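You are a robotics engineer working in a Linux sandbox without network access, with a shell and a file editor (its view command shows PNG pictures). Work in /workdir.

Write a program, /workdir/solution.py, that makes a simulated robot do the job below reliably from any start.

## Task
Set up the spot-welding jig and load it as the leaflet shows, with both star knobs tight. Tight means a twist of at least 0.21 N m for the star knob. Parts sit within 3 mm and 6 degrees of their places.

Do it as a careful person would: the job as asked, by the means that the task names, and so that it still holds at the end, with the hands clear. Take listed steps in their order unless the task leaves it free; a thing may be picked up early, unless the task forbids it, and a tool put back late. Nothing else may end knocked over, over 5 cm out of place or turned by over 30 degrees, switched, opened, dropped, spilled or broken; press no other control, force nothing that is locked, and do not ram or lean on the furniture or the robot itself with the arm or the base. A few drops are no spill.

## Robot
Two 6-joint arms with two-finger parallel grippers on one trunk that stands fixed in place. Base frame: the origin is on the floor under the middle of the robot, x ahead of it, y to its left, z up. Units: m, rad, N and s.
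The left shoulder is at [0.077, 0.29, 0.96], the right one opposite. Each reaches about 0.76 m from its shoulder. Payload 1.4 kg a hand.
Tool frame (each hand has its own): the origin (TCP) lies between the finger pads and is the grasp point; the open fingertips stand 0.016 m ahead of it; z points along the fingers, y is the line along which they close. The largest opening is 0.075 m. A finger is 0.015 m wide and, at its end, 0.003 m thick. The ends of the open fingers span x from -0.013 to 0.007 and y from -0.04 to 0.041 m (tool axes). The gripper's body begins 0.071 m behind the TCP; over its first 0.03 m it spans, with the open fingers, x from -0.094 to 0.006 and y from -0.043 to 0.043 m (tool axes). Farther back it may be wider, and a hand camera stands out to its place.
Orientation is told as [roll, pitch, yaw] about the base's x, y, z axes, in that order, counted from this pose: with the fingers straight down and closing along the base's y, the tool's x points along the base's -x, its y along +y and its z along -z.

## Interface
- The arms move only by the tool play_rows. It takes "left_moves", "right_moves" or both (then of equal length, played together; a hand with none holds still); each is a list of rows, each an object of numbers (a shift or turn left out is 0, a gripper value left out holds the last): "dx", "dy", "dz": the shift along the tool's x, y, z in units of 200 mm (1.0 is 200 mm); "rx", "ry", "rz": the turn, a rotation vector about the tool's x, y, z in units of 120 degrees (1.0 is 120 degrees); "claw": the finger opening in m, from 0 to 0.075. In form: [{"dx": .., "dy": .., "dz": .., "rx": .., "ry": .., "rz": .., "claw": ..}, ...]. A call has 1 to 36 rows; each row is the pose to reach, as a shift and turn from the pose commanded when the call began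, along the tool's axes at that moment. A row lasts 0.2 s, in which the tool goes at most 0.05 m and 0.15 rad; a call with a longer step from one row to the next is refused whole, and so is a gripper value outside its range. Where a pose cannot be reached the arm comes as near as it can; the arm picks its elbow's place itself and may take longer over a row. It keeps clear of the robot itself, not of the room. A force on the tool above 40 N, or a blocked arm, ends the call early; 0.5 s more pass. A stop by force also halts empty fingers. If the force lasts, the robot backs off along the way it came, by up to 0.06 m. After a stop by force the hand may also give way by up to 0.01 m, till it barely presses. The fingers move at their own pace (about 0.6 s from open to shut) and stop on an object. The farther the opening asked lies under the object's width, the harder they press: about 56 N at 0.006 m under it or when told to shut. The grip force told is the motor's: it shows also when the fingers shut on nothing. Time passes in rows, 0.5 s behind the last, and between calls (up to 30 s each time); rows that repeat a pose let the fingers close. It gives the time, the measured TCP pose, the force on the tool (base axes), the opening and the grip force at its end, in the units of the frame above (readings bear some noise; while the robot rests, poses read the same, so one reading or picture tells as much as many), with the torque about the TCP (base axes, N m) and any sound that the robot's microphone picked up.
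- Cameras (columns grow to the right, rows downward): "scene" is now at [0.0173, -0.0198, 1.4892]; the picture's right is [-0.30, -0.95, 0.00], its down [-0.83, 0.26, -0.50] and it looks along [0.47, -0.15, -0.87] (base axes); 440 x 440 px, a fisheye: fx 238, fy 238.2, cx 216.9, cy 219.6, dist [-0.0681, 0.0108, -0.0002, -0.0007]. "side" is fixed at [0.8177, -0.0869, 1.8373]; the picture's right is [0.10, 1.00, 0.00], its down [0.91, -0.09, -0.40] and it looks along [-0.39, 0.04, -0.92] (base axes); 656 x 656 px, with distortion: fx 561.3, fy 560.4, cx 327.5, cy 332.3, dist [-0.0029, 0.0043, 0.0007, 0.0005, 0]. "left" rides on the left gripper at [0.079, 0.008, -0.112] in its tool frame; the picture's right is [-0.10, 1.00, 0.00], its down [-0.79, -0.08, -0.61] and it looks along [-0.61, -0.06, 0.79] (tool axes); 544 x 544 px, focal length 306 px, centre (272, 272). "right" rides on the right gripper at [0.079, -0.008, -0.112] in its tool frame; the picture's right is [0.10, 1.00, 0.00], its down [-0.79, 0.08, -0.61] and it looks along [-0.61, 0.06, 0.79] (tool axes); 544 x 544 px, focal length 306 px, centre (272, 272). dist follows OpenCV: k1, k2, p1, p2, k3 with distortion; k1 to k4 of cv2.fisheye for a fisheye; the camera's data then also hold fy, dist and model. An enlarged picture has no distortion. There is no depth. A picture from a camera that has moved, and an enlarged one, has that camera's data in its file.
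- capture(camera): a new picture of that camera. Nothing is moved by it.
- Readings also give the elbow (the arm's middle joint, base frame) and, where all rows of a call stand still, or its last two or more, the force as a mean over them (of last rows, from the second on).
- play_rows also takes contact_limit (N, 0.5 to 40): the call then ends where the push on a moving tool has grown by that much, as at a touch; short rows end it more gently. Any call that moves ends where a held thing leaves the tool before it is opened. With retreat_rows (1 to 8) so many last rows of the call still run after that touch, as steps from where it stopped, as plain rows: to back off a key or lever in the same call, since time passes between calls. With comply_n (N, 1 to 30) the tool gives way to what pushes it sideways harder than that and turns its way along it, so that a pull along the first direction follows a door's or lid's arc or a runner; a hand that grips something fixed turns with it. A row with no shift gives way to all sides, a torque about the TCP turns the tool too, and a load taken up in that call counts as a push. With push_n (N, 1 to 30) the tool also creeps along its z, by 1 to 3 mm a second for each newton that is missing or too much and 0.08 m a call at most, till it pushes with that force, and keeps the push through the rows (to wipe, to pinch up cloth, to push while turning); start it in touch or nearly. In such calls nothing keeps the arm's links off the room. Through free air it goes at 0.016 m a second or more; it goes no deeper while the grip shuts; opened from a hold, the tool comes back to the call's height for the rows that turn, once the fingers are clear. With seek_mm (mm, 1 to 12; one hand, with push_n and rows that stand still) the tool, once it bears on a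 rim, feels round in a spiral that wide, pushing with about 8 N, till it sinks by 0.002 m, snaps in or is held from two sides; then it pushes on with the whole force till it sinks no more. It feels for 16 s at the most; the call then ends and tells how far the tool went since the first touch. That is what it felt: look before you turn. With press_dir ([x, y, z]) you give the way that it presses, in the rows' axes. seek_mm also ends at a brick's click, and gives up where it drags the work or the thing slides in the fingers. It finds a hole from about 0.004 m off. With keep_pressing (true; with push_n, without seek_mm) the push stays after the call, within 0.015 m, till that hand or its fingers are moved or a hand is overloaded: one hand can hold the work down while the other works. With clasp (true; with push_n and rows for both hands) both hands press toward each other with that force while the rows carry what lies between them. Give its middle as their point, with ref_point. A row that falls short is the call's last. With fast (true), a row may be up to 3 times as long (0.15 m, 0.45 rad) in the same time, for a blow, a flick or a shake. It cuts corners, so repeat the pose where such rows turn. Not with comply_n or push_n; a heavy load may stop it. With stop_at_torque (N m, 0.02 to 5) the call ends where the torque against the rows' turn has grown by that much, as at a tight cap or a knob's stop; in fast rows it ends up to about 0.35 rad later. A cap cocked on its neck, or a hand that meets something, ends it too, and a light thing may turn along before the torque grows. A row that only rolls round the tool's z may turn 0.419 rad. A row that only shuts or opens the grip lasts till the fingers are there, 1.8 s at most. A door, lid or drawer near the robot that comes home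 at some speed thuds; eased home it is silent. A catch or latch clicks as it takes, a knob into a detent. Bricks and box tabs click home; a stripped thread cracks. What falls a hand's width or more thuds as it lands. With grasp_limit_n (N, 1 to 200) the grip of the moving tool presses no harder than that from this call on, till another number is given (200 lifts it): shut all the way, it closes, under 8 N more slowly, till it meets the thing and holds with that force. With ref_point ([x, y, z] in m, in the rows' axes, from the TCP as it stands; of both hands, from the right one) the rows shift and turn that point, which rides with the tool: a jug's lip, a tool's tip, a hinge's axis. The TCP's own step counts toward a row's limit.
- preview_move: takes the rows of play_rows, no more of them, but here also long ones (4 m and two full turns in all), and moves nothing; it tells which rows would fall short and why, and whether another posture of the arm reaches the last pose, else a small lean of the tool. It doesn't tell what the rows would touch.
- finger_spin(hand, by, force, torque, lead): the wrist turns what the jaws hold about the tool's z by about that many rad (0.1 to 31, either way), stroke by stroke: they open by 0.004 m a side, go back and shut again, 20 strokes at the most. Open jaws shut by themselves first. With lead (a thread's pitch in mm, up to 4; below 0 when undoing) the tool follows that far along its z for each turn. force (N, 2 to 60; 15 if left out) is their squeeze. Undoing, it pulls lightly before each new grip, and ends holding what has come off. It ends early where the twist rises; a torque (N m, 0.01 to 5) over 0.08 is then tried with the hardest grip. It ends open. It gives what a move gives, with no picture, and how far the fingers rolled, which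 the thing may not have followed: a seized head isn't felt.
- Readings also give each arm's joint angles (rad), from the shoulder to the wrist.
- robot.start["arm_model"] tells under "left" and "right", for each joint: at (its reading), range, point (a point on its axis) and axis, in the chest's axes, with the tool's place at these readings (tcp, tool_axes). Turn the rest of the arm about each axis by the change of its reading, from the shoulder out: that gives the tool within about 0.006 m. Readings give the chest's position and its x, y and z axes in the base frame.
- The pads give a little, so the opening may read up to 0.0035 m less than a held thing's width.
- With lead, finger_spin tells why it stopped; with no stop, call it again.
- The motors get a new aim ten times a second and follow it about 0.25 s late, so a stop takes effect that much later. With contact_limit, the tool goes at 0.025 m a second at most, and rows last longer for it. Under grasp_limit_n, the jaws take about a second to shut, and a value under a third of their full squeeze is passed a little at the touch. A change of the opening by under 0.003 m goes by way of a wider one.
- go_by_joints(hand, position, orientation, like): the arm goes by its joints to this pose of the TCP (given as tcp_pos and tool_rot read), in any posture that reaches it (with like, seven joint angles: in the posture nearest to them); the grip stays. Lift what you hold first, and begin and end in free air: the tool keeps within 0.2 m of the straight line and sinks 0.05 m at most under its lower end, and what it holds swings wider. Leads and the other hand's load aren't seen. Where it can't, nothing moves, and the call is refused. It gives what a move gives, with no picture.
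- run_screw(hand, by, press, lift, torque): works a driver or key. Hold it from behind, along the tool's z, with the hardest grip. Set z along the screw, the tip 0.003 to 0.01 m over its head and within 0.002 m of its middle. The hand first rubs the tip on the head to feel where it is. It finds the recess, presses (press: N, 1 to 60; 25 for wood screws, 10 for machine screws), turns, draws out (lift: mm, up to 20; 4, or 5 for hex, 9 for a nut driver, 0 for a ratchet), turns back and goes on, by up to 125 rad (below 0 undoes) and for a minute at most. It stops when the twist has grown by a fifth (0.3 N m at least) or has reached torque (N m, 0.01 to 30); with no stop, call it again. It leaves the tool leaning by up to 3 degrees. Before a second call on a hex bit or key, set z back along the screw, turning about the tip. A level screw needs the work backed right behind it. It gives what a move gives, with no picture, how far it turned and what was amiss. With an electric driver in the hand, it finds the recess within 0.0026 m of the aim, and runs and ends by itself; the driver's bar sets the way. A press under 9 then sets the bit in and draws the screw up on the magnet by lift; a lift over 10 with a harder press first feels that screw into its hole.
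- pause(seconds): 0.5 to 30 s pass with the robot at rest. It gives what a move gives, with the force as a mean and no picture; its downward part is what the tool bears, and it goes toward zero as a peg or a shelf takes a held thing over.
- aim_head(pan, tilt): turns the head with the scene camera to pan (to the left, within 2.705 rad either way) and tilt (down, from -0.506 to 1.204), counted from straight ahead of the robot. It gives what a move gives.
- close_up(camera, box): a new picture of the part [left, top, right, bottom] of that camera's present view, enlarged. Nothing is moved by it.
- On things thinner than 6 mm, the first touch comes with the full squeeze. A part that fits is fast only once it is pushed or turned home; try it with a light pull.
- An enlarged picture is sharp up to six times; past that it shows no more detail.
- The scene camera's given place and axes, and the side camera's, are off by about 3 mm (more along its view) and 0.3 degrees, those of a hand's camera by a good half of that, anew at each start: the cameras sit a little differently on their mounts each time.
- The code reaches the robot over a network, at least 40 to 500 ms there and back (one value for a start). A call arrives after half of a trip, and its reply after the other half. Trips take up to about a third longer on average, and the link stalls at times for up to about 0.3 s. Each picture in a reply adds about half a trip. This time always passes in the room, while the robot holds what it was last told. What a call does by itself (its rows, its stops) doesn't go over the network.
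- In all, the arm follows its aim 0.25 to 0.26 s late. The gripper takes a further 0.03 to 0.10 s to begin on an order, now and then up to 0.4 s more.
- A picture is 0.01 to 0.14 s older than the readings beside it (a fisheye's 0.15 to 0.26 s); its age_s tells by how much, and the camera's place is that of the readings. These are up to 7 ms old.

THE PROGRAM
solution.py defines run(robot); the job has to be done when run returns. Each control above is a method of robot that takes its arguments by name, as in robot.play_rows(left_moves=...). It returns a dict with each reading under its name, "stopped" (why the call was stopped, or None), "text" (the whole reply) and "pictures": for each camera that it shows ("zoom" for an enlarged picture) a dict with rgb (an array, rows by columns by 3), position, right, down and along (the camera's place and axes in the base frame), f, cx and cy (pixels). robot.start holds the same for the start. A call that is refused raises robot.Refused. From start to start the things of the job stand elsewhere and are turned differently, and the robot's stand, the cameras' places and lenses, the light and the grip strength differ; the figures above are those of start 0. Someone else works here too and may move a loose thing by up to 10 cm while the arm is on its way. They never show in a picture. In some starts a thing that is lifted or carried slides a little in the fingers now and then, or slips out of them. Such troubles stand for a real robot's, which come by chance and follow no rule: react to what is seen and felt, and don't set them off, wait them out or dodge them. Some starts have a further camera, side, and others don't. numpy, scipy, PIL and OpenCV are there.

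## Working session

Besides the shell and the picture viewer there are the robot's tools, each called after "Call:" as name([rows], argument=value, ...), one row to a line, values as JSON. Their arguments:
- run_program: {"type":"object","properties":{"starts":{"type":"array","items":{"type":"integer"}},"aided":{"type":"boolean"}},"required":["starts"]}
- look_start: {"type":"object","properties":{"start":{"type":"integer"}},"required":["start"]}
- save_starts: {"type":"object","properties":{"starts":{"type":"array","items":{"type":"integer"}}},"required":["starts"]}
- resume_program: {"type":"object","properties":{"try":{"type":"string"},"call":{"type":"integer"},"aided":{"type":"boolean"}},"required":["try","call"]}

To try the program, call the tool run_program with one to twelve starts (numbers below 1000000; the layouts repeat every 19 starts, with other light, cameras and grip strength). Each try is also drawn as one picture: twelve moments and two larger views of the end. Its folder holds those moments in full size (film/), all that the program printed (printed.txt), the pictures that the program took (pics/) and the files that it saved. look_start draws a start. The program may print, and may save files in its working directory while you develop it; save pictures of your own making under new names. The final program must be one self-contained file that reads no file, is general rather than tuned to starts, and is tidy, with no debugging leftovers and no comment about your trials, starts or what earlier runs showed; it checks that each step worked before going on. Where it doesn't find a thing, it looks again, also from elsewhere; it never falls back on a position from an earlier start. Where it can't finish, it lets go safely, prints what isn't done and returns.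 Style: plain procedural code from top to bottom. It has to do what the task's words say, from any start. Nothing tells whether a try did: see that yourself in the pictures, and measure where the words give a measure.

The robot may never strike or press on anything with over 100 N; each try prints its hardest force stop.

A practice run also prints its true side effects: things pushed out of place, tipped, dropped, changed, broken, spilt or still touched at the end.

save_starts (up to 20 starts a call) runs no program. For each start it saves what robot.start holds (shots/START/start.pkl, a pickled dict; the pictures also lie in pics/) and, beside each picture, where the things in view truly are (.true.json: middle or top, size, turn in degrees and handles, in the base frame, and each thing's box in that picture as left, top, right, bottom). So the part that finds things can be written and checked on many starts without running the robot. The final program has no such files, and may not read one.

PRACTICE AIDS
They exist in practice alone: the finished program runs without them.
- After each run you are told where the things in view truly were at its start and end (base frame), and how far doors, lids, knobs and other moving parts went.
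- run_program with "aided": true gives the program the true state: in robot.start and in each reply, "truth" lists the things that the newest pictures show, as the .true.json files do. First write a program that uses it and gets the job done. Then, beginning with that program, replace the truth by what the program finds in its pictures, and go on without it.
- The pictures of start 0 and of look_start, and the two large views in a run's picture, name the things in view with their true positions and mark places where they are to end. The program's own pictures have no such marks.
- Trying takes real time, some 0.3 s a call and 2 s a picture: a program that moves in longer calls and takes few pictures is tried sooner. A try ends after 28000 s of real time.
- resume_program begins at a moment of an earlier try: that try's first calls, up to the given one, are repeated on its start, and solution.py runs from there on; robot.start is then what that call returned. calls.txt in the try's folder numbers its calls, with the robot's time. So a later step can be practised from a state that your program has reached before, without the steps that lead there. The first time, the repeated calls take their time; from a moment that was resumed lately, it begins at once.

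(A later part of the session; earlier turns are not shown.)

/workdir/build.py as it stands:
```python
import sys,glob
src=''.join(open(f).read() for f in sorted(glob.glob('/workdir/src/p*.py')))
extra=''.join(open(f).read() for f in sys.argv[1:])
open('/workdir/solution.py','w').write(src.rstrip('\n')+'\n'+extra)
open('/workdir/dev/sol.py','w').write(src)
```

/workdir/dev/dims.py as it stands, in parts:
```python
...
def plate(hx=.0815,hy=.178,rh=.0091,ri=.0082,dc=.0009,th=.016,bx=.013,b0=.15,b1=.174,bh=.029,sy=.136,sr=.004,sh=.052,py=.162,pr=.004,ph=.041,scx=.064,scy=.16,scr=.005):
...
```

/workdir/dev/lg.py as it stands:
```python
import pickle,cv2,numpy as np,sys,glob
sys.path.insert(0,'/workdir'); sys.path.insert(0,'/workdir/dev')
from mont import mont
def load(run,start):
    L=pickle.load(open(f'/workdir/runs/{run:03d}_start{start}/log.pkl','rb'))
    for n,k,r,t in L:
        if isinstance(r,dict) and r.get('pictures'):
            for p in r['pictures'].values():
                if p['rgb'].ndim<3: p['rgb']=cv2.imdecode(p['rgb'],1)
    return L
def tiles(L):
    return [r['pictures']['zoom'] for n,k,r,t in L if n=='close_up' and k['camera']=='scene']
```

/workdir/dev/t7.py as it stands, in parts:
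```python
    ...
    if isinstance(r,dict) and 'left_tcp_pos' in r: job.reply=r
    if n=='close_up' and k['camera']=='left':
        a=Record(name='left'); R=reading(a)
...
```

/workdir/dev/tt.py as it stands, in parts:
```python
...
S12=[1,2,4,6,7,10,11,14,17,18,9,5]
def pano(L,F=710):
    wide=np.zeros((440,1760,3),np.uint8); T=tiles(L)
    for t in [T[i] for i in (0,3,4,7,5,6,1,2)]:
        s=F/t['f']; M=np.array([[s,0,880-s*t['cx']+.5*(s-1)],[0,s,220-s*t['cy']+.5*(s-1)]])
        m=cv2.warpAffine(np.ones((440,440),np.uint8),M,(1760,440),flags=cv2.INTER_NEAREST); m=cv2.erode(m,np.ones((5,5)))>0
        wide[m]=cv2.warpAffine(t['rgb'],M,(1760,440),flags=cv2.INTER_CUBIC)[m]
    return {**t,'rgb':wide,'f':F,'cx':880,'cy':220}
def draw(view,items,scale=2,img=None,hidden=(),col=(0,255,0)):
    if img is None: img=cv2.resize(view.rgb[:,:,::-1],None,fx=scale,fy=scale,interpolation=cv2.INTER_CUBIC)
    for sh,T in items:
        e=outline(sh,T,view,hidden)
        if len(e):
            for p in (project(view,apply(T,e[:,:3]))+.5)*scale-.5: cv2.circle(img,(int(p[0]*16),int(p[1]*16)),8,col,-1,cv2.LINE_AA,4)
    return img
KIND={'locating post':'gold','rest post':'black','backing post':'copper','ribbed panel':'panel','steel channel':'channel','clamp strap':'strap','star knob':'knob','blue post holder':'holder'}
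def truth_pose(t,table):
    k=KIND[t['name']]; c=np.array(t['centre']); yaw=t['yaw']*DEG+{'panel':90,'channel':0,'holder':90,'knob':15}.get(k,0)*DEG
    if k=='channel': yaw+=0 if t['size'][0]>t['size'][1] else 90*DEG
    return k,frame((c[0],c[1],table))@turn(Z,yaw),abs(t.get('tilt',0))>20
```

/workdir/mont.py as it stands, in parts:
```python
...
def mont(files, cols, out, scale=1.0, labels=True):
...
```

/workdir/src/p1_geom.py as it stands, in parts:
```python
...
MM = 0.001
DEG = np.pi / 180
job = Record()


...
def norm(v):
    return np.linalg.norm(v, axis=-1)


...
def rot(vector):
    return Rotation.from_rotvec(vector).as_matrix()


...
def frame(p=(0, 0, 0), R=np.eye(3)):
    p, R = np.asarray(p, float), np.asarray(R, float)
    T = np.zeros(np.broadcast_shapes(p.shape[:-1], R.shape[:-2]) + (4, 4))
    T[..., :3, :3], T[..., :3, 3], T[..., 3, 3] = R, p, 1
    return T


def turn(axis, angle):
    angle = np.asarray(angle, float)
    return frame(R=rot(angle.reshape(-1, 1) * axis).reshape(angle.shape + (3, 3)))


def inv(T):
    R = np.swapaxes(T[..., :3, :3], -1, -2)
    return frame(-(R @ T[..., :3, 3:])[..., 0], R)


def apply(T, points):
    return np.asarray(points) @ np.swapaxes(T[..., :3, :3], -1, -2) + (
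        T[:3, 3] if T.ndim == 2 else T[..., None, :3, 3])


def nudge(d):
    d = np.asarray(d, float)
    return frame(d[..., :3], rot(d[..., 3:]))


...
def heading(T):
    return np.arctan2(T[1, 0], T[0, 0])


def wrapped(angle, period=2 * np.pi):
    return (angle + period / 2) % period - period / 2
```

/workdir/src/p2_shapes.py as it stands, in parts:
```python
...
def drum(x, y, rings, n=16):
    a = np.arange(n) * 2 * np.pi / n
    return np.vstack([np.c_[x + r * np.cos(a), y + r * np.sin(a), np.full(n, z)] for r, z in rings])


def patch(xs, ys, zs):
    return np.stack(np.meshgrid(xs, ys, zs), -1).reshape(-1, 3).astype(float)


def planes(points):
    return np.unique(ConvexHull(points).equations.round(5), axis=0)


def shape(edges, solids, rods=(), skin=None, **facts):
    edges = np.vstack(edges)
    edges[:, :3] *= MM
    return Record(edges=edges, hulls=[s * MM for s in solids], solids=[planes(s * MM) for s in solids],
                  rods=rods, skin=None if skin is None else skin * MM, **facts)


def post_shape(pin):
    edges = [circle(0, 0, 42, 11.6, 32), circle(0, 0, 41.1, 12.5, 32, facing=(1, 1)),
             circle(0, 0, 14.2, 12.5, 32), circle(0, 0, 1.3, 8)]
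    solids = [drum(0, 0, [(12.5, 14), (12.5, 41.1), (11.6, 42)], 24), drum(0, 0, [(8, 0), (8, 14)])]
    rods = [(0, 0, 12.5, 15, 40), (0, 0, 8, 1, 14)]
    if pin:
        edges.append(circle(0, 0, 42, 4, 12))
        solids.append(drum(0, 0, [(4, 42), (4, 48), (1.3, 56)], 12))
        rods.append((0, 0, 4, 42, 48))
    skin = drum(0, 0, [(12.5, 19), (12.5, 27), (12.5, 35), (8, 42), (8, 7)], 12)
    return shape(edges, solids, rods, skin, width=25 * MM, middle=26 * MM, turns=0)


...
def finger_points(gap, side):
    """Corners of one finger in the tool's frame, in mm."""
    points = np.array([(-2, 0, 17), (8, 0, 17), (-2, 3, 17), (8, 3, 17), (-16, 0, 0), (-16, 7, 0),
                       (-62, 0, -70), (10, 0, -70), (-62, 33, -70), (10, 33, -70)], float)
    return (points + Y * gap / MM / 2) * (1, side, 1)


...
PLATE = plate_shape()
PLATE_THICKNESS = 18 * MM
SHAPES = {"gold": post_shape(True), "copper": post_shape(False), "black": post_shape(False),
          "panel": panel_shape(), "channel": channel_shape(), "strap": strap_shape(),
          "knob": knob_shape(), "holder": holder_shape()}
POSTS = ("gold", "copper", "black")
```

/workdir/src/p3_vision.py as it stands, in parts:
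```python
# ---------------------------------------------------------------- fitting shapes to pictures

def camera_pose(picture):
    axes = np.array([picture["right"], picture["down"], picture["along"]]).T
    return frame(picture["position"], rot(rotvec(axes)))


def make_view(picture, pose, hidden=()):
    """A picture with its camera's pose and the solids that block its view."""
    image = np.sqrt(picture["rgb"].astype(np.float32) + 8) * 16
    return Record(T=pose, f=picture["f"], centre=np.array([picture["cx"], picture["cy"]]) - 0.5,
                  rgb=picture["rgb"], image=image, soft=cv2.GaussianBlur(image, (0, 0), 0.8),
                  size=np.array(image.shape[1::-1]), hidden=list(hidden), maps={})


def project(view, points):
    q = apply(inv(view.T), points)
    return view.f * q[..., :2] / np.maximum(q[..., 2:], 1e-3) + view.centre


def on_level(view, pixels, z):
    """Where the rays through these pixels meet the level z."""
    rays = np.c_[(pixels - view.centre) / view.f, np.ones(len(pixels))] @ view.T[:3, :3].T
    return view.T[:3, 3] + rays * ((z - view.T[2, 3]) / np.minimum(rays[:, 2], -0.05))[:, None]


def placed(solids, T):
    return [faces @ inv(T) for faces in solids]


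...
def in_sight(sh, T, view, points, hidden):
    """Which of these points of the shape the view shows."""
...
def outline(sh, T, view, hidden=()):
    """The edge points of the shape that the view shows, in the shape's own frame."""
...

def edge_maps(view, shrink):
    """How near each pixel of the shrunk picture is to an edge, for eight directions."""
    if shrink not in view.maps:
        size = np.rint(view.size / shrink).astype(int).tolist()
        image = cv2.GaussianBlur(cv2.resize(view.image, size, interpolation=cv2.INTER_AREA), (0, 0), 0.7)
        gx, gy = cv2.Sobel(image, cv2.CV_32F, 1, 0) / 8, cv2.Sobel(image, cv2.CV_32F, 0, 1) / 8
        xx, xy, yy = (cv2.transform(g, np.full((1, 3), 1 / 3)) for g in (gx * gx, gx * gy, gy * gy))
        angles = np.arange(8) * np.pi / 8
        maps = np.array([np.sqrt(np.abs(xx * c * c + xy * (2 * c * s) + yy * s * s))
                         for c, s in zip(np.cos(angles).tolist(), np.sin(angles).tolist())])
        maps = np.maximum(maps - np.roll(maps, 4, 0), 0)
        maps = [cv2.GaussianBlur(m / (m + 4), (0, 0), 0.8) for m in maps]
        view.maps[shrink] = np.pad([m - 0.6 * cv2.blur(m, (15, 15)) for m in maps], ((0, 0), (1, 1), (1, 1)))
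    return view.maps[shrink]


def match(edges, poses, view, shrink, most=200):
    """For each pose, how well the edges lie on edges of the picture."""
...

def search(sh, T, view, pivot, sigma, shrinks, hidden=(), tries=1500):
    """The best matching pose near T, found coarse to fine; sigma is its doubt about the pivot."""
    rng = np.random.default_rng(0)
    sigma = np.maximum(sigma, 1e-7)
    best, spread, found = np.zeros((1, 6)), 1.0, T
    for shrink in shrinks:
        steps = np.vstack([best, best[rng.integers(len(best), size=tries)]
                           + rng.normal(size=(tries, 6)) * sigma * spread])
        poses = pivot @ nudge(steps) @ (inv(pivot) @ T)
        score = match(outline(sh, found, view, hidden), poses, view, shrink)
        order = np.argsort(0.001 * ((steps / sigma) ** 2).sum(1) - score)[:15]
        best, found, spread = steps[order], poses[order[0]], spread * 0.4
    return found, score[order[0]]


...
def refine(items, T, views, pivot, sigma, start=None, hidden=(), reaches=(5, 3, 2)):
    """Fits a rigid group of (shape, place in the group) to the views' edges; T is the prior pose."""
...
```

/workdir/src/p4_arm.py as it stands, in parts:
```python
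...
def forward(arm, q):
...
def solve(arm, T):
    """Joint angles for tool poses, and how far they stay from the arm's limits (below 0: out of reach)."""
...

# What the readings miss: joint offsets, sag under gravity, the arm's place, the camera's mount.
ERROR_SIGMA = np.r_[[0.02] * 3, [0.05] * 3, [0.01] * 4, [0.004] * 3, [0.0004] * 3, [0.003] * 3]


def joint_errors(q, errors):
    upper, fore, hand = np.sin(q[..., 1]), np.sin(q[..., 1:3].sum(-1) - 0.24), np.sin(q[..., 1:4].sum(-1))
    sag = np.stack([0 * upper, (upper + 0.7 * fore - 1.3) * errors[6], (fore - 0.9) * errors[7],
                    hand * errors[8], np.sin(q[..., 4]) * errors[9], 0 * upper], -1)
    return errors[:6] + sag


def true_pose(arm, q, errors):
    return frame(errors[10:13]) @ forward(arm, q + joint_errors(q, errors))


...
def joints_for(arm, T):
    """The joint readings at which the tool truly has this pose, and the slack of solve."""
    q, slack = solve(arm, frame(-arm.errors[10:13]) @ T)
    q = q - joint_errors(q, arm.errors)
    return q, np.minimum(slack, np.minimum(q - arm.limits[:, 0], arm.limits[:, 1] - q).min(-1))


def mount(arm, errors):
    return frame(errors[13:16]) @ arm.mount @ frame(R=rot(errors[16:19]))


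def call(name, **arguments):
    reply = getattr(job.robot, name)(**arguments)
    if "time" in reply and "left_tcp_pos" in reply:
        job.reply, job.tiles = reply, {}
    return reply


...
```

View /workdir/v/a.png

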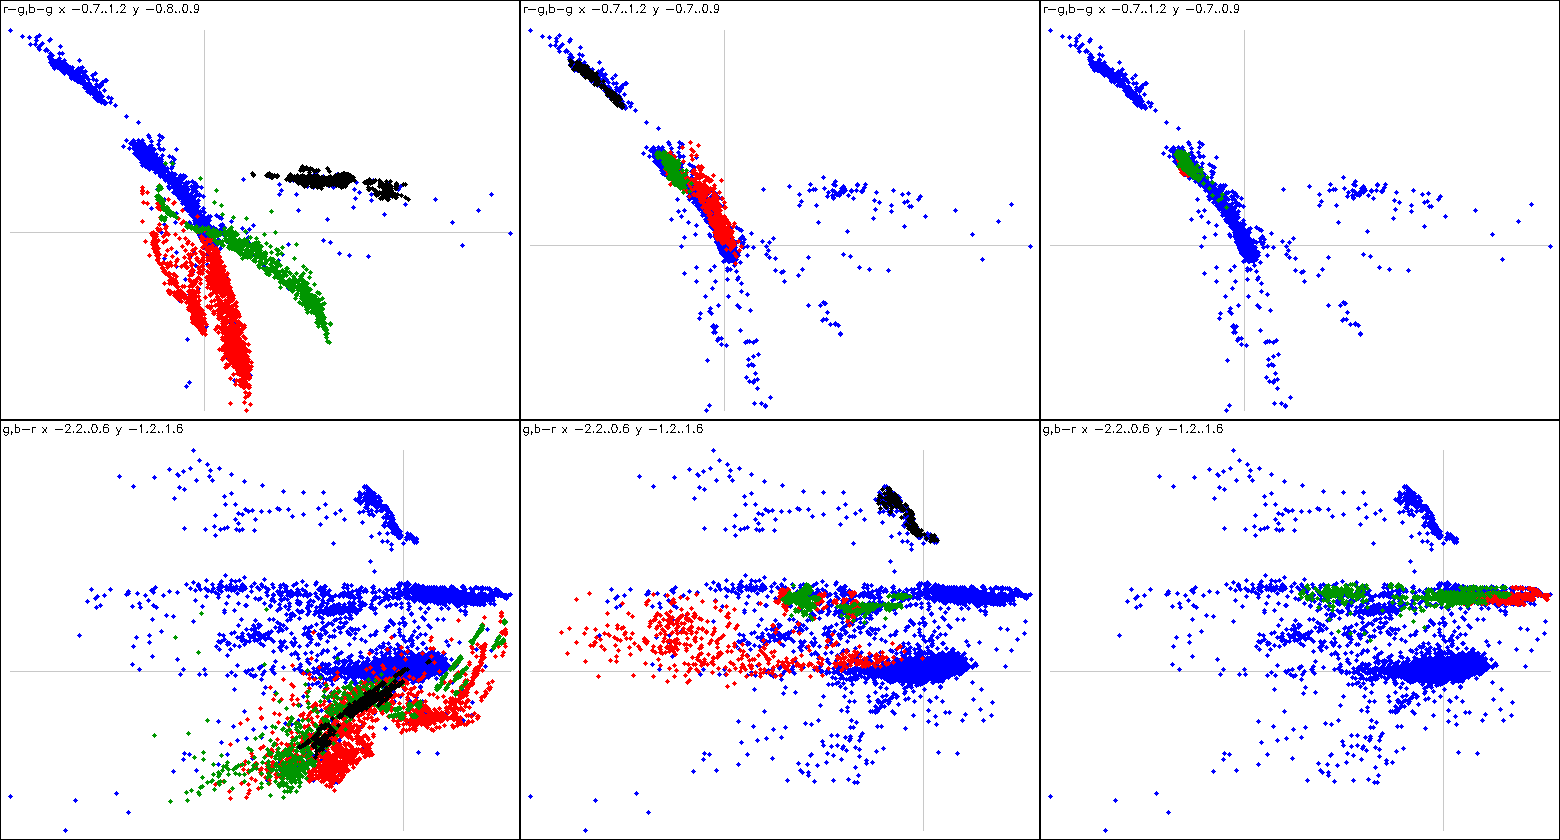

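```bash
cd /workdir && python3 - <<'EOF'
p='src/p2_shapes.py'; s=open(p).read()
s=s.replace('''    return Record(edges=edges, hulls=[s * MM for s in solids], solids=[planes(s * MM) for s in solids],
                  rods=rods, skin=None if skin is None else skin * MM, **facts)
''','''    return Record(edges=edges, hulls=[s * MM for s in solids], solids=[planes(s * MM) for s in solids],
                  corners=np.vstack(solids) * MM, rods=rods, skin=np.reshape(skin, (-1, 3)) * MM, **facts)
''').replace("def shape(edges, solids, rods=(), skin=None, **facts):","def shape(edges, solids, rods=(), skin=(), **facts):")
s=s.replace("skin = drum(0, 0, [(12.5, 19), (12.5, 27), (12.5, 35), (8, 42), (8, 7)], 12)","skin = drum(0, 0, [(12.5, 21), (12.5, 28), (12.5, 35), (8, 42)], 12)")
s=s.replace('''    points = np.array([(-2, 0, 17), (8, 0, 17), (-2, 3, 17), (8, 3, 17), (-16, 0, 0), (-16, 7, 0),
                       (-62, 0, -70), (10, 0, -70), (-62, 33, -70), (10, 33, -70)], float)
''','''    points = np.array([(-3, 0, 16.5), (6, 0, 16.5), (-3, 3, 16.5), (6, 3, 16.5), (8, 0, 0), (8, 6, 0),
                       (-65, 0, -70), (9, 0, -70), (-65, 28, -70), (9, 28, -70)], float)
''')
open(p,'w').write(s)
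p='src/p3_vision.py'; s=open(p).read()
s=s.replace('''def search(sh, T, view, pivot, sigma, shrinks, hidden=(), tries=1500):
    """The best matching pose near T, found coarse to fine; sigma is its doubt about the pivot."""
    rng = np.random.default_rng(0)
''','''def tint(sh, poses, view, colour, hidden):
    """For each pose, how much of the shape's face has its colour; the first pose tells what shows."""
    skin = sh.skin[in_sight(sh, poses[0], view, sh.skin, hidden)]
    col, row = np.rint(project(view, apply(poses, skin))).clip(0, view.size - 1).astype(int).transpose(2, 0, 1)
    return colour[row, col].sum(1) / (len(skin) + 0.1)


def search(sh, T, view, pivot, sigma, shrinks, hidden=(), tries=1500, colour=None):
    """The best matching pose near T, found coarse to fine; sigma is its doubt about the pivot."""
''')
s=s.replace("best[rng.integers(len(best), size=tries)]","best[RANDOM.integers(len(best), size=tries)]").replace("+ rng.normal(size","+ RANDOM.normal(size")
s=s.replace('''        order = np.argsort(0.001''','''        if colour is not None:
            score = score + 0.4 * tint(sh, poses, view, colour, hidden)
        order = np.argsort(0.001''')
open(p,'w').write(s)
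p='src/p1_geom.py'; s=open(p).read()
s=s.replace("job = Record()\n","RANDOM = np.random.default_rng(0)\njob = Record()\n")
open(p,'w').write(s)
p='src/p4_arm.py'; s=open(p).read()
s=s.replace('''# What the readings miss: joint offsets, sag under gravity, the arm's place, the camera's mount.
ERROR_SIGMA = np.r_[[0.02] * 3, [0.05] * 3, [0.01] * 4, [0.004] * 3, [0.0004] * 3, [0.003] * 3]
''','''# What the readings miss: joint offsets, sag under gravity, the arm's seat, the camera's mount.
ERROR_SIGMA = np.r_[10, 10, 8, 50, 30, 50, 6, 4, 10, 6, 15, 5, 7, 5, 12, 0.1, [1.2] * 3, [3] * 3] * 1e-3
''')
s=s.replace('''def true_pose(arm, q, errors):
    return frame(errors[10:13]) @ forward(arm, q + joint_errors(q, errors))
''','''def seat(arm, errors):
    return frame(arm.base) @ nudge(errors[10:16]) @ frame(-arm.base)


def true_pose(arm, q, errors):
    return seat(arm, errors) @ forward(arm, q + joint_errors(q, errors))
''').replace("solve(arm, frame(-arm.errors[10:13]) @ T)","solve(arm, inv(seat(arm, arm.errors)) @ T)").replace("frame(errors[13:16]) @ arm.mount @ frame(R=rot(errors[16:19]))","frame(errors[16:19]) @ arm.mount @ frame(R=rot(errors[19:22]))")
s=s.replace("job.reply, job.tiles = reply, {}","job.reply = reply")
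open(p,'w').write(s)
EOF
cat > src/p5_survey.py <<'EOF'
# ---------------------------------------------------------------- finding the things on the table

COUNTS = {"holder": 1, "panel": 1, "channel": 2, "strap": 2, "gold": 4, "copper": 2, "black": 2, "knob": 2}
ON_SIDE = turn(Y, np.pi / 2)
RESTS = {kind: [np.eye(4)] + [ON_SIDE] * (kind in POSTS) for kind in COUNTS}
CELL = 2 * MM
MAP_SIZE = np.array([500, 1000])
MAP_CORNER = np.array([0.0, -1.0])
TALL = 0.3


def overview():
    """One wide picture of the table, put together from enlarged parts of the head's view."""
    for arm in job.arms:
        park(arm)
    lens = job.robot.start["pictures"]["scene"]
    wide, f = np.zeros((440, 1720, 3), np.uint8), 715.0
    for middle in (-0.9, 0.9, -0.3, 0.3):
        a = np.arctan(middle + np.array([-0.305, 0.305]))
        left, right = (lens["cx"] + lens["f"] * a * np.polyval(np.r_[lens["dist"][::-1], 1], a * a)).tolist()
        tile = call("close_up", camera="scene", box=[left, lens["cy"] - 25, right, lens["cy"] + 25])["pictures"]["zoom"]
        s = f / tile["f"]
        M = np.array([[s, 0, 859.5 - s * (tile["cx"] - 0.5)], [0, s, 219.5 - s * (tile["cy"] - 0.5)]])
        cv2.warpAffine(tile["rgb"], M, (1720, 440), wide, cv2.INTER_CUBIC, cv2.BORDER_TRANSPARENT)
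    return make_view({"rgb": wide, "f": f, "cx": 860, "cy": 220}, job.levelling @ camera_pose(tile))


def find_plate(view):
    """Finds the jig's plate, and turns the head camera's frame so that the plate is level in it."""
    grid = patch(np.arange(0.3, 0.8, 0.008), np.arange(-0.45, 0.45, 0.008), np.arange(-30, 31, 3) * DEG)
    for height, yaw in [(z, a) for a in (0, 60 * DEG, -60 * DEG) for z in (0.76, 0.72, 0.8)]:
        poses = frame(grid * (1, 1, 0) + Z * height) @ turn(Z, grid[:, 2] + yaw)
        face = PLATE.edges[PLATE.edges[:, 2] == 0]
        score = np.concatenate([match(face, chunk, view, 4, 100) for chunk in np.array_split(poses, 40)])
        found = []
        for _ in range(4):
            best = score.argmax()
            score[norm(grid[:, :2] - grid[best, :2]) < 0.03] = -1
            found.append(search(PLATE, poses[best], view, poses[best], doubt(6, 10, 0, 2), (3, 2, 1, 1)))
        T = max(found, key=lambda pair: pair[1])[0]
        fit = refine([(PLATE, np.eye(4))], T, [view], T, doubt(10, 10, 0.35, 3))
        if fit.share > 0.8:
            job.plate = frame(fit.T[:3, 3]) @ turn(Z, heading(fit.T))
            job.table = job.plate[2, 3] - PLATE_THICKNESS
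            job.levelling = job.plate @ inv(fit.T)
            view.T = job.levelling @ view.T
            return True
    return False


def colour_maps(view):
    """How much each pixel looks like each kind of thing, judged against the table's wood."""
    logs = np.log(cv2.GaussianBlur(view.rgb.astype(np.float32), (0, 0), 0.7) + 12)
    around = apply(job.plate, patch(np.arange(-20, 21), np.arange(-50, 51), 0) * 0.01 - Z * PLATE_THICKNESS)
    col, row = np.rint(project(view, around)).clip(0, view.size - 1).astype(int).T
    warm = logs[row, col][logs[row, col, 0] - logs[row, col, 2] > 0.3]
    logs -= np.median(warm if len(warm) else logs[row, col], 0)
    red, blue, light = logs[..., 0] - logs[..., 1], logs[..., 2] - logs[..., 1], logs[..., 1]
    depth, hue = np.hypot(red, blue), np.arctan2(blue, red) / DEG
    vivid = np.clip((depth - 0.08) / 0.1, 0, 1)
    gold, copper, strap, cool = (vivid * ((hue > a) & (hue < b)) for a, b in ((-150, -54), (-54, -3), (-3, 45), (75, 170)))
    grey = cool * (depth < 0.6)
    dark = (light < -1.1) & (depth < 0.6) & (gold + copper + strap < 0.9)
    return {"wood": (depth < 0.16) & (light > -0.8), "holder": cool - grey, "gold": gold, "copper": copper,
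            "strap": strap * (depth > 0.22), "black": np.maximum(grey * (light < -0.25), dark),
            "knob": np.maximum(grey * (light < 0.05), dark), "panel": grey * (light > -0.6), "channel": grey * (light > -1.3)}


def things(parts):
    return [(PLATE, job.plate)] + [(part.shape, part.T) for part in parts]


def solids_of(items):
    return [faces for sh, T in items for faces in placed(sh.solids, T)]


def centre_of(sh, T):
    return apply(T, Z * sh.middle)


def resting(sh, rest, x, y, yaw, level):
    """The pose of a thing that rests on this level, with its middle over x, y."""
    T = rest @ frame(-Z * sh.middle)
    return frame((x, y, level - apply(T, sh.corners)[:, 2].min())) @ turn(Z, yaw) @ T


def paint(image, pixels, value):
    outer = cv2.convexHull(np.rint(pixels.clip(-5000, 5000) * 8).astype(np.int32))
    cv2.fillConvexPoly(image, outer, value, cv2.LINE_8, 3)


def disc(radius):
    return cv2.getStructuringElement(cv2.MORPH_ELLIPSE, (2 * round(radius) + 1,) * 2)


def silhouettes(view, items, grow):
    mask = np.zeros(view.size[::-1], np.uint8)
    for sh, T in items:
        for hull in sh.hulls:
            paint(mask, project(view, apply(T, hull)), 1)
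    return cv2.dilate(mask, disc(grow))


def cell(points):
    """Row and column of the map's cells under these points."""
    index = np.rint((points[..., :2] - MAP_CORNER) / CELL).clip(0, MAP_SIZE - 1).astype(int)
    return index[..., 0], index[..., 1]


def flattened(view, mask):
    """What the picture's mask tells of each cell of the map, at the table's level."""
    cells = np.float32([(0, 0), (0, 499), (999, 0), (999, 499)])
    pixels = project(view, np.c_[cells[:, ::-1] * CELL + MAP_CORNER, [job.table] * 4])
    M = cv2.getPerspectiveTransform(pixels.astype(np.float32), cells)
    return cv2.warpPerspective(mask.astype(np.uint8), M, (1000, 500), flags=cv2.INTER_NEAREST)


def map_table(view, colours, parts):
    """Maps the table's top, and the heights of whatever isn't one of the known things."""
    wood = cv2.morphologyEx(flattened(view, colours["wood"]), cv2.MORPH_OPEN, disc(2))
    known = flattened(view, silhouettes(view, things(parts), 4))
    labels = cv2.connectedComponents(wood | known)[1]
    top = np.zeros_like(wood)
    paint(top, np.argwhere((labels == labels[cell(job.plate[:3, 3])]) & (wood > 0))[:, ::-1], 1)
    other = (1 - (wood | known)) & cv2.erode(top, disc(4))
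    back = np.flatnonzero(top.any(1))[-1] - 10
    other[back:] = 1
    bulk = cv2.dilate(cv2.morphologyEx(other, cv2.MORPH_OPEN, disc(42)), disc(20)) & other
    beside = 1 - cv2.dilate(top, disc(40))
    beside[:np.flatnonzero(top.any(1))[0]] = 0
    job.top = top & (1 - cv2.morphologyEx(bulk, cv2.MORPH_OPEN, disc(12)))
    job.strange = np.maximum(cv2.morphologyEx(other, cv2.MORPH_OPEN, disc(3)) * 0.06,
                             (top - job.top | beside) * TALL).astype(np.float32)


def examine(kind, T, view, colours, hidden, sigma, shrinks=(2, 1)):
    """Fits one thing near the pose T, and rates the fit from 0 to about 1."""
    sh = SHAPES[kind]
    pivot = frame(centre_of(sh, T))
    T = search(sh, T, view, pivot, sigma, shrinks, hidden, 300, colours[kind])[0]
    fit = refine([(sh, np.eye(4))], T, [view], pivot, sigma, hidden=hidden, reaches=(3, 2))
    edges = match(outline(sh, fit.T, view, hidden), fit.T[None], view, 1)[0]
    colour = tint(sh, fit.T[None], view, colours[kind], hidden)[0]
    fit.kind, fit.rating = kind, min(1.5 * edges + 0.5, 1.2) * fit.share * min(colour + 0.3, 1) * min(fit.count / 50, 1)
    return fit


def candidates(kind, view, colours, items, most):
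    """Fits of this kind of thing at the places where its colour shows and nothing known explains it."""
    sh, hidden = SHAPES[kind], solids_of(items)
    colour = colours[kind] * (1 - silhouettes(view, items, 2))
    size = np.ptp(sh.corners[:, 1]) if kind != "panel" else np.ptp(sh.corners[:, 0])
    span = size * view.f / norm(view.T[:3, 3] - job.plate[:3, 3])
    blurred = cv2.GaussianBlur(colour.astype(np.float32), (0, 0), min(0.35 * span, 20))
    peaks = np.argwhere((blurred > 0.2) & (blurred == cv2.dilate(blurred, np.ones((9, 9)))))
    peaks = peaks[np.argsort(-blurred[tuple(peaks.T)])]
    spots = on_level(view, peaks[:, ::-1], job.table + sh.middle)
    fits, tried = [], []
    for spot in spots[cv2.dilate(job.top, disc(4))[cell(spots)] > 0]:
        if len(tried) == most or any(norm(spot - other) < 0.4 * size for other in tried):
            continue
        tried.append(spot)
        for rest in RESTS[kind]:
            turns = sh.turns if rest[2, 2] > 0.5 else 1
            starts = []
            for yaw in np.arange(0, 2 * np.pi / turns - 0.01, 20 * DEG) if turns else [0]:
                T = resting(sh, rest, *spot[:2], yaw, job.table)
                sigma = doubt(np.ptp(sh.corners, axis=0).max() / MM / 7, 0, 0, 8 * (turns > 0))
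                starts.append(search(sh, T, view, frame(spot), sigma, (3, 2), hidden, 150, colour))
            for T, _ in sorted(starts, key=lambda pair: -pair[1])[:3]:
                fits.append(examine(kind, T, view, colours, hidden, doubt(3, 0, 0, 5 * (turns > 0))))
    return fits


def overlaps(fit, part):
    points = apply(fit.T, np.vstack([SHAPES[fit.kind].skin * 0.8, Z * SHAPES[fit.kind].middle]))
    faces = planes(apply(part.T, part.shape.corners))
    return ((points @ faces[:, :3].T + faces[:, 3]).max(1) < MM).mean() > 0.15


def lacking():
    return [kind for kind in COUNTS if sum(part.kind == kind for part in job.parts) < COUNTS[kind]]


def detect(view, colours):
    """Adds to the list of parts those that are lacking and show in this view."""
    for group in (["holder"], ["panel"], ["strap"], ["gold", "copper"], ["black", "knob"], ["channel"]):
        if not set(group) & set(lacking()):
            continue
        fits = [fit for kind in group for fit in candidates(kind, view, colours, things(job.parts), COUNTS[kind] + 4)]
        new = []
        for fit in sorted(fits, key=lambda fit: -fit.rating):
            if fit.rating > 0.6 and not any(overlaps(fit, part) for part in new):
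                new.append(Record(kind=fit.kind, shape=SHAPES[fit.kind], T=fit.T, seated=False, rating=fit.rating))
                if fit.kind in lacking():
                    job.parts.append(new[-1])


EOF
python3 - <<'EOF'
p='/workdir/src/p3_vision.py'; s=open(p).read()
s=s.replace('''def edge_maps(view''','''def doubt(across, height, tilt, yaw):
    """Standard errors of a pose, from mm and degrees."""
    return np.array([across * MM, across * MM, height * MM, tilt * DEG, tilt * DEG, yaw * DEG])


def edge_maps(view''')
open(p,'w').write(s)
EOF
python3 build.py; cd dev; cat > t9.py <<'EOF'
from tt import *
ims=[]
for s in [int(a) for a in sys.argv[1:]] or S12:
    L=load(7,s); p=pano(L); v=make_view(p,camera_pose(p)); t=time.time(); job.parts=[]
    assert find_plate(v); t1=time.time()
    col=colour_maps(v); map_table(v,col,[]); t2=time.time(); detect(v,col); map_table(v,col,job.parts)
    print(s,'t',round(t1-t,1),round(t2-t1,1),round(time.time()-t2,1),'lack',lacking(),' '.join('%s%s%.2f'%(q.kind[:3],'_' if q.T[2,2]<.5 else ':',q.rating) for q in job.parts))
    for tr in L[0][2]['truth']:
        if tr['name'] in KIND:
            k,T,ly=truth_pose(tr,job.table); c=[q for q in job.parts if q.kind==k and norm(centre_of(q.shape,q.T)[:2]-T[:2,3])<.016 and (q.T[2,2]<.5)==ly]
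            if not c or (SHAPES[k].turns and abs(wrapped(heading(c[0].T)-heading(T),2*np.pi/SHAPES[k].turns))>.12): print('   MISS',k,tr['centre'],ly,c and (heading(c[0].T)/DEG,heading(T)/DEG))
    im=draw(v,things(job.parts),1); m=np.dstack([job.top*90,job.strange*800,job.strange*800]).clip(0,255).astype(np.uint8)[::-1,::-1]
    ims.append(np.hstack([im[:,200:1560],cv2.resize(m,(880,440))]))
mont(ims[:4],1,'/workdir/v/a.png',.8)
EOF
OMP_NUM_THREADS=1 python3 t9.py
```

```text
1 t 0.8 0.2 3.8 lack ['knob'] hol:1.14 pan:1.20 str:1.20 str:1.08 gol:1.14 gol:1.07 cop:1.04 gol:1.02 cop:0.98 gol:0.89 bla:1.10 bla_0.88 kno:0.73 cha:1.02 cha:0.70
   MISS black [0.518, 0.392, 0.761] False []
   MISS channel [0.652, 0.009, 0.751] False []
   MISS knob [0.546, 0.583, 0.749] False []
   MISS knob [0.285, 0.461, 0.749] False []
2 t 1.0 0.2 3.7 lack ['knob'] hol:1.19 pan:1.20 str:1.20 str:1.20 cop:1.08 gol:1.07 cop:1.05 gol:1.02 gol:0.96 gol:0.93 kno:1.16 bla:1.12 bla_0.75 cha:1.11 cha:1.06
   MISS black [0.621, 0.38, 0.761] False []
   MISS knob [0.611, 0.489, 0.749] False []
   MISS knob [0.511, 0.671, 0.749] False (np.float64(31.099994033642723), np.float64(-164.0))
4 t 0.7 0.2 4.2 lack ['channel'] hol:1.15 pan:1.20 str:1.20 str:1.20 gol:1.19 gol:1.18 cop:1.08 gol:1.05 gol:1.02 cop:0.97 kno:1.19 kno:1.19 bla:1.18 bla_0.95 cha:0.64
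   MISS channel [0.569, -0.218, 0.751] False []
   MISS channel [0.522, -0.368, 0.751] False []
   MISS knob [0.49, 0.442, 0.749] False (np.float64(13.880204966244024), np.float64(-121.0))
   MISS knob [0.418, 0.512, 0.749] False (np.float64(73.08403988137987), np.float64(-3.000000000000001))
6 t 0.7 0.2 4.0 lack [] hol:1.18 pan:1.18 str:1.20 str:1.20 gol:1.19 gol:1.13 cop:1.13 cop:1.05 gol:1.00 gol:0.94 bla:1.12 kno:1.11 kno:1.04 bla_0.65 cha:0.95 cha:0.89
   MISS black [0.657, 0.3, 0.761] False []
   MISS knob [0.593, 0.538, 0.749] False (np.float64(25.67397248114768), np.float64(-167.99999999999997))
   MISS knob [0.339, 0.469, 0.749] False (np.float64(24.511558906706192), np.float64(-111.00000000000001))
7 t 0.7 0.2 3.7 lack ['knob'] hol:1.16 pan:1.19 str:1.20 str:1.20 gol:1.19 gol:1.17 gol:1.17 gol:1.15 cop:1.02 cop:0.96 kno:1.19 bla:1.19 bla_0.76 cha:1.02 cha:1.01
   MISS black [0.49, 0.401, 0.752] True []
   MISS knob [0.623, 0.305, 0.749] False []
   MISS knob [0.277, 0.469, 0.749] False (np.float64(0.9526874905142858), np.float64(-74.0))
10 t 0.7 0.2 4.0 lack [] hol:1.19 pan:1.19 str:1.20 str:1.18 gol:1.17 gol:1.14 cop:1.14 gol:1.11 cop:1.02 gol_0.84 kno:1.13 bla_0.73 bla_0.67 kno:0.66 cha:1.13 cha:0.94
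   MISS black [0.602, 0.552, 0.761] False []
   MISS black [0.58, 0.361, 0.761] False []
   MISS knob [0.487, 0.659, 0.749] False []
   MISS knob [0.357, 0.601, 0.749] False (np.float64(29.968731048204848), np.float64(74.0))
11 t 0.7 0.2 4.0 lack ['black'] hol:1.20 pan:1.19 str:1.18 str:0.90 cop:1.15 gol:1.12 cop:1.09 gol:1.07 gol:1.02 gol:0.95 kno:1.19 bla:1.19 kno:1.18 cha:1.19 cha:0.90
   MISS black [0.328, 0.158, 0.752] True []
   MISS knob [0.618, 0.325, 0.749] False (np.float64(-6.508988878987475), np.float64(-142.0))
   MISS knob [0.488, 0.416, 0.749] False (np.float64(7.488335712361994), np.float64(111.99999999999999))
14 t 0.7 0.2 4.1 lack [] hol:1.14 pan:1.19 str:1.20 str:1.20 cop:1.16 cop:1.16 gol:1.10 gol:1.01 gol:0.94 gol:0.89 bla:1.17 kno:1.12 bla:1.12 kno:1.05 cha:1.15 cha:1.04
   MISS knob [0.332, 0.109, 0.749] False (np.float64(44.02862581447585), np.float64(-30.000000000000004))
   MISS knob [0.494, 0.239, 0.749] False (np.float64(22.8662779023078), np.float64(-172.0))
17 t 0.7 0.2 4.3 lack [] hol:1.20 pan:1.20 str:1.20 str:1.20 cop:1.15 gol:1.12 gol:1.11 gol:1.10 gol:1.01 cop:0.75 bla:1.16 kno:1.15 bla:1.11 kno:1.11 cha:1.12 cha:1.09
   MISS knob [0.448, 0.139, 0.749] False (np.float64(29.3165748590018), np.float64(-46.99999999999999))
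   MISS knob [0.744, 0.214, 0.749] False (np.float64(50.32714574129802), np.float64(-144.99999999999997))
18 t 0.7 0.2 3.9 lack [] hol:1.20 pan:1.20 str:1.20 str:1.19 gol:1.18 gol:1.17 gol:1.13 gol:1.09 cop:1.03 cop:0.78 bla:1.10 bla_0.77 kno:0.64 kno:0.62 cha:1.11 cha:0.71
   MISS black [0.6, 0.428, 0.752] True []
   MISS channel [0.593, -0.038, 0.751] False []
   MISS knob [0.318, 0.334, 0.749] False []
   MISS knob [0.608, 0.222, 0.749] False []
9 t 0.7 0.2 4.0 lack ['knob'] hol:1.20 pan:1.19 str:1.20 str:1.14 gol:1.19 gol:1.17 gol:1.17 gol:1.17 cop:0.98 cop:0.92 bla:1.20 bla:1.19 kno:0.65 cha:0.77 cha:0.63
   MISS channel [0.575, -0.077, 0.751] False []
   MISS channel [0.599, -0.223, 0.751] False []
   MISS knob [0.612, 0.234, 0.749] False []
   MISS knob [0.579, 0.302, 0.749] False []
5 t 0.7 0.2 3.9 lack ['channel'] hol:1.11 pan:1.19 str:1.19 str:1.18 gol:1.11 cop:1.07 gol:1.01 cop_0.99 gol:0.98 gol:0.95 kno:1.13 kno:1.10 bla:1.08 bla_0.76
   MISS black [0.499, 0.506, 0.761] False []
   MISS channel [0.581, -0.191, 0.751] False []
   MISS channel [0.638, -0.325, 0.751] False []
   MISS knob [0.279, 0.314, 0.749] False (np.float64(-18.2536296398622), np.float64(27.0))
   MISS knob [0.439, 0.503, 0.749] False (np.float64(28.69228321705987), np.float64(74.0))
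```

```bash
cd /workdir/dev && sed -i "s/'knob':15/'knob':30/" tt.py && cat > t10.py <<'EOF'
from tt import *
s=int(sys.argv[1])
L=load(7,s); p=pano(L); v=make_view(p,camera_pose(p)); job.parts=[]
find_plate(v); col=colour_maps(v); map_table(v,col,[]); detect(v,col); map_table(v,col,job.parts)
im=draw(v,things(job.parts),1)
c=np.dstack([col['knob'],col['wood']*.4+col['gold']*.6,col['channel']]).clip(0,1)*255
m=np.dstack([job.top*90,job.strange*800,job.strange*800]).clip(0,255).astype(np.uint8)[::-1,::-1]
mont([im[:,300:1400],c.astype(np.uint8)[:,300:1400],m[:440]],1,'/workdir/v/a.png',1)
EOF
OMP_NUM_THREADS=1 python3 t10.py 9
```

```text
(no output)
```

View /workdir/v/a.png

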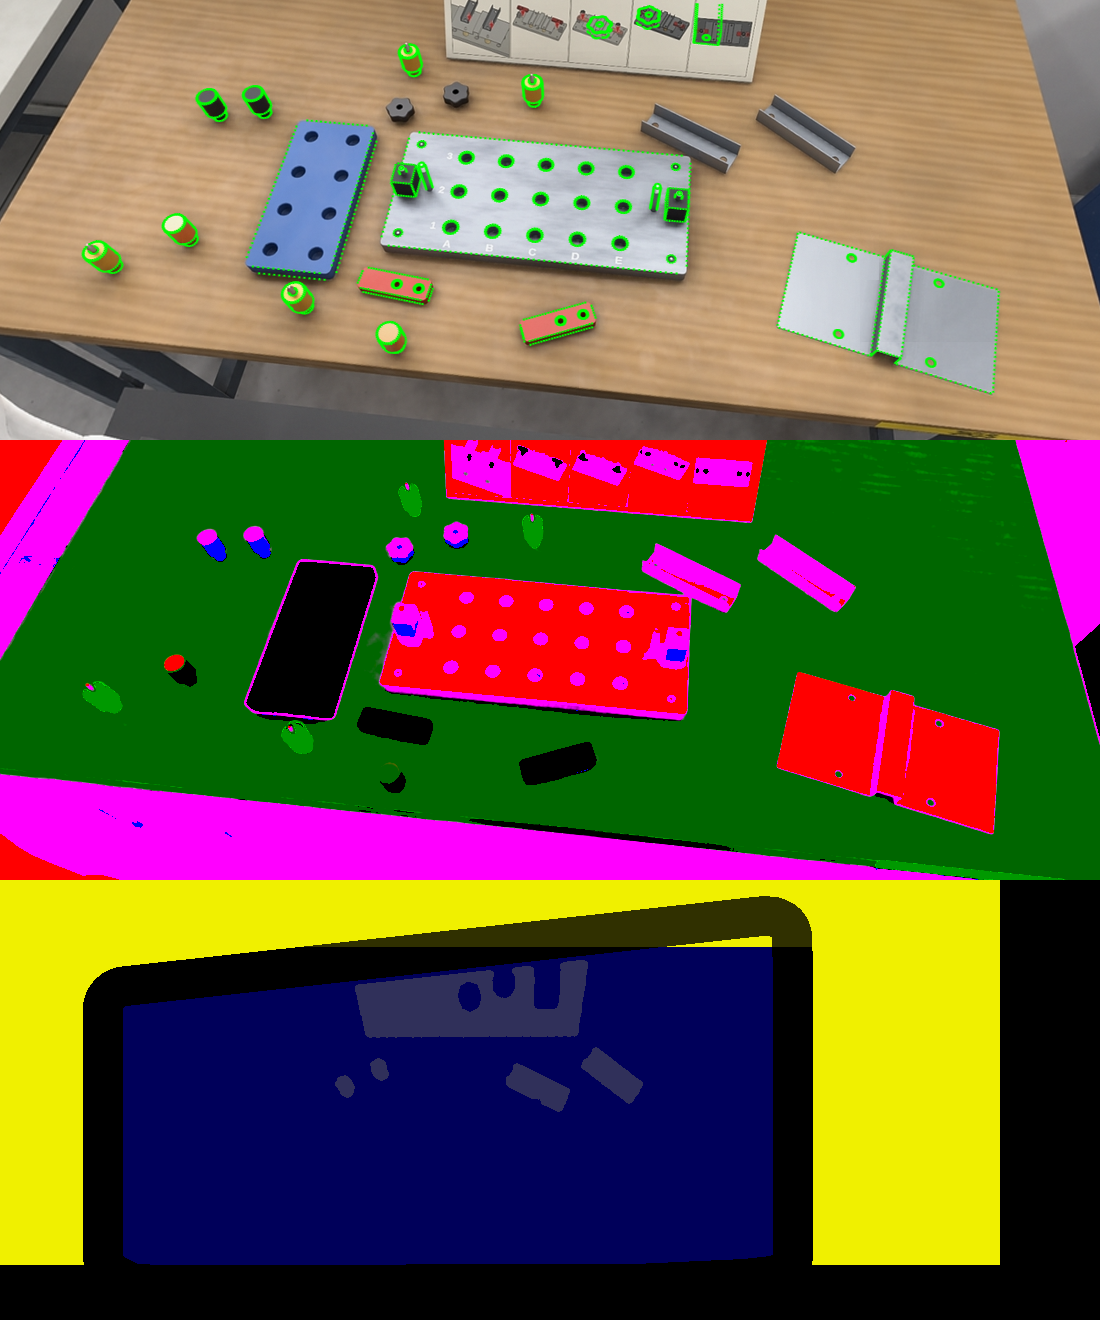

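```bash
cd /workdir && python3 - <<'EOF'
p='src/p5_survey.py'; s=open(p).read()
a=s.index("    other = (1 - (wood | known))"); b=s.index("def examine")
s=s[:a]+'''    other = 1 - (wood | known)
    other[:cell(job.plate[:3, 3])[0]] &= cv2.erode(top, disc(4))[:cell(job.plate[:3, 3])[0]]
    bulk = cv2.dilate(cv2.morphologyEx(other, cv2.MORPH_OPEN, disc(42)), disc(25)) & other
    bulk = cv2.morphologyEx(bulk, cv2.MORPH_OPEN, disc(12)) & cv2.erode(top, disc(4))
    beside = 1 - cv2.dilate(top, disc(40))
    beside[:top.any(1).argmax()] = 0
    job.top = top - bulk
    other = cv2.morphologyEx(other & cv2.erode(top, disc(4)), cv2.MORPH_OPEN, disc(3))
    job.strange = np.maximum(other * 0.06, (bulk | beside) * TALL).astype(np.float32)


'''+s[b:]
open(p,'w').write(s)
EOF
python3 build.py; cd dev; OMP_NUM_THREADS=1 python3 t9.py
```

```text
1 t 1.2 0.3 6.0 lack ['knob'] hol:1.14 pan:1.20 str:1.20 str:1.08 gol:1.14 gol:1.07 cop:1.04 gol:1.02 cop:0.98 gol:0.89 bla:1.16 bla:1.10 kno:0.73 cha:1.02 cha:0.96
   MISS knob [0.546, 0.583, 0.749] False []
   MISS knob [0.285, 0.461, 0.749] False []
2 t 1.0 0.3 5.5 lack ['knob'] hol:1.19 pan:1.20 str:1.20 str:1.20 cop:1.08 gol:1.07 cop:1.05 gol:1.02 gol:0.96 gol:0.93 kno:1.16 bla:1.12 bla:1.10 cha:1.11 cha:1.06
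   MISS knob [0.611, 0.489, 0.749] False []
4 t 1.0 0.2 4.6 lack [] hol:1.15 pan:1.20 str:1.20 str:1.20 gol:1.19 gol:1.18 cop:1.08 gol:1.05 gol:1.02 cop:0.97 kno:1.19 kno:1.19 bla:1.18 bla_0.95 cha:1.02 cha:0.91
6 t 0.7 0.2 4.3 lack [] hol:1.18 pan:1.18 str:1.20 str:1.20 gol:1.19 gol:1.13 cop:1.13 cop:1.05 gol:1.00 gol:0.94 bla:1.12 kno:1.11 kno:1.04 bla_0.65 cha:0.95 cha:0.89
   MISS black [0.657, 0.3, 0.761] False []
7 t 0.9 0.3 3.9 lack ['black'] hol:1.16 pan:1.19 str:1.20 str:1.20 gol:1.19 gol:1.17 gol:1.17 gol:1.15 cop:1.02 cop:0.96 kno:1.19 bla:1.19 kno:1.19 cha:1.03 cha:1.01
   MISS black [0.49, 0.401, 0.752] True []
10 t 0.7 0.2 4.1 lack ['black'] hol:1.19 pan:1.19 str:1.20 str:1.18 gol:1.17 gol:1.14 cop:1.14 gol:1.11 cop:1.02 gol_0.84 kno:1.14 bla:1.12 kno:0.66 cha:1.13 cha:0.94
   MISS black [0.602, 0.552, 0.761] False []
   MISS knob [0.487, 0.659, 0.749] False []
11 t 0.7 0.2 5.1 lack [] hol:1.20 pan:1.19 str:1.18 str:0.90 cop:1.15 gol:1.12 cop:1.09 gol:1.07 gol:1.02 gol:0.95 kno:1.19 bla:1.19 kno:1.18 bla_0.88 cha:0.78 cha:0.64
   MISS channel [0.695, -0.384, 0.751] False []
   MISS channel [0.497, -0.288, 0.751] False []
14 t 0.7 0.2 3.9 lack [] hol:1.14 pan:1.18 str:1.20 str:1.20 cop:1.17 cop:1.16 gol:1.10 gol:1.01 gol:0.93 gol:0.89 bla:1.17 kno:1.12 bla:1.11 kno:1.07 cha:1.14 cha:1.04
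17 t 0.7 0.3 4.0 lack [] hol:1.20 pan:1.20 str:1.20 str:1.20 cop:1.15 gol:1.12 gol:1.12 gol:1.09 gol:1.01 cop:0.75 bla:1.16 kno:1.14 bla:1.11 kno:1.10 cha:1.12 cha:1.08
18 t 0.7 0.2 4.0 lack [] hol:1.20 pan:1.20 str:1.20 str:1.19 gol:1.18 gol:1.17 gol:1.13 gol:1.09 cop:1.03 cop:0.79 kno:1.20 bla:1.10 bla_0.65 kno:0.61 cha:1.11 cha:1.10
   MISS knob [0.608, 0.222, 0.749] False []
9 t 0.7 0.2 4.8 lack [] hol:1.20 pan:1.19 str:1.20 str:1.14 gol:1.18 gol:1.18 gol:1.17 gol:1.17 cop:0.98 cop:0.92 bla:1.20 kno:1.20 bla:1.19 kno:1.19 cha:1.14 cha:1.13
5 t 0.8 0.2 4.3 lack [] hol:1.11 pan:1.19 str:1.19 str:1.19 gol:1.09 cop:1.07 gol:1.01 cop_1.00 gol:0.99 gol:0.95 bla:1.16 kno:1.12 kno:1.11 bla:1.08 cha:1.19 cha:0.68
   MISS channel [0.638, -0.325, 0.751] False []
```

```bash
cd /workdir/dev; OMP_NUM_THREADS=1 python3 t10.py 11
```

```text
(no output)
```

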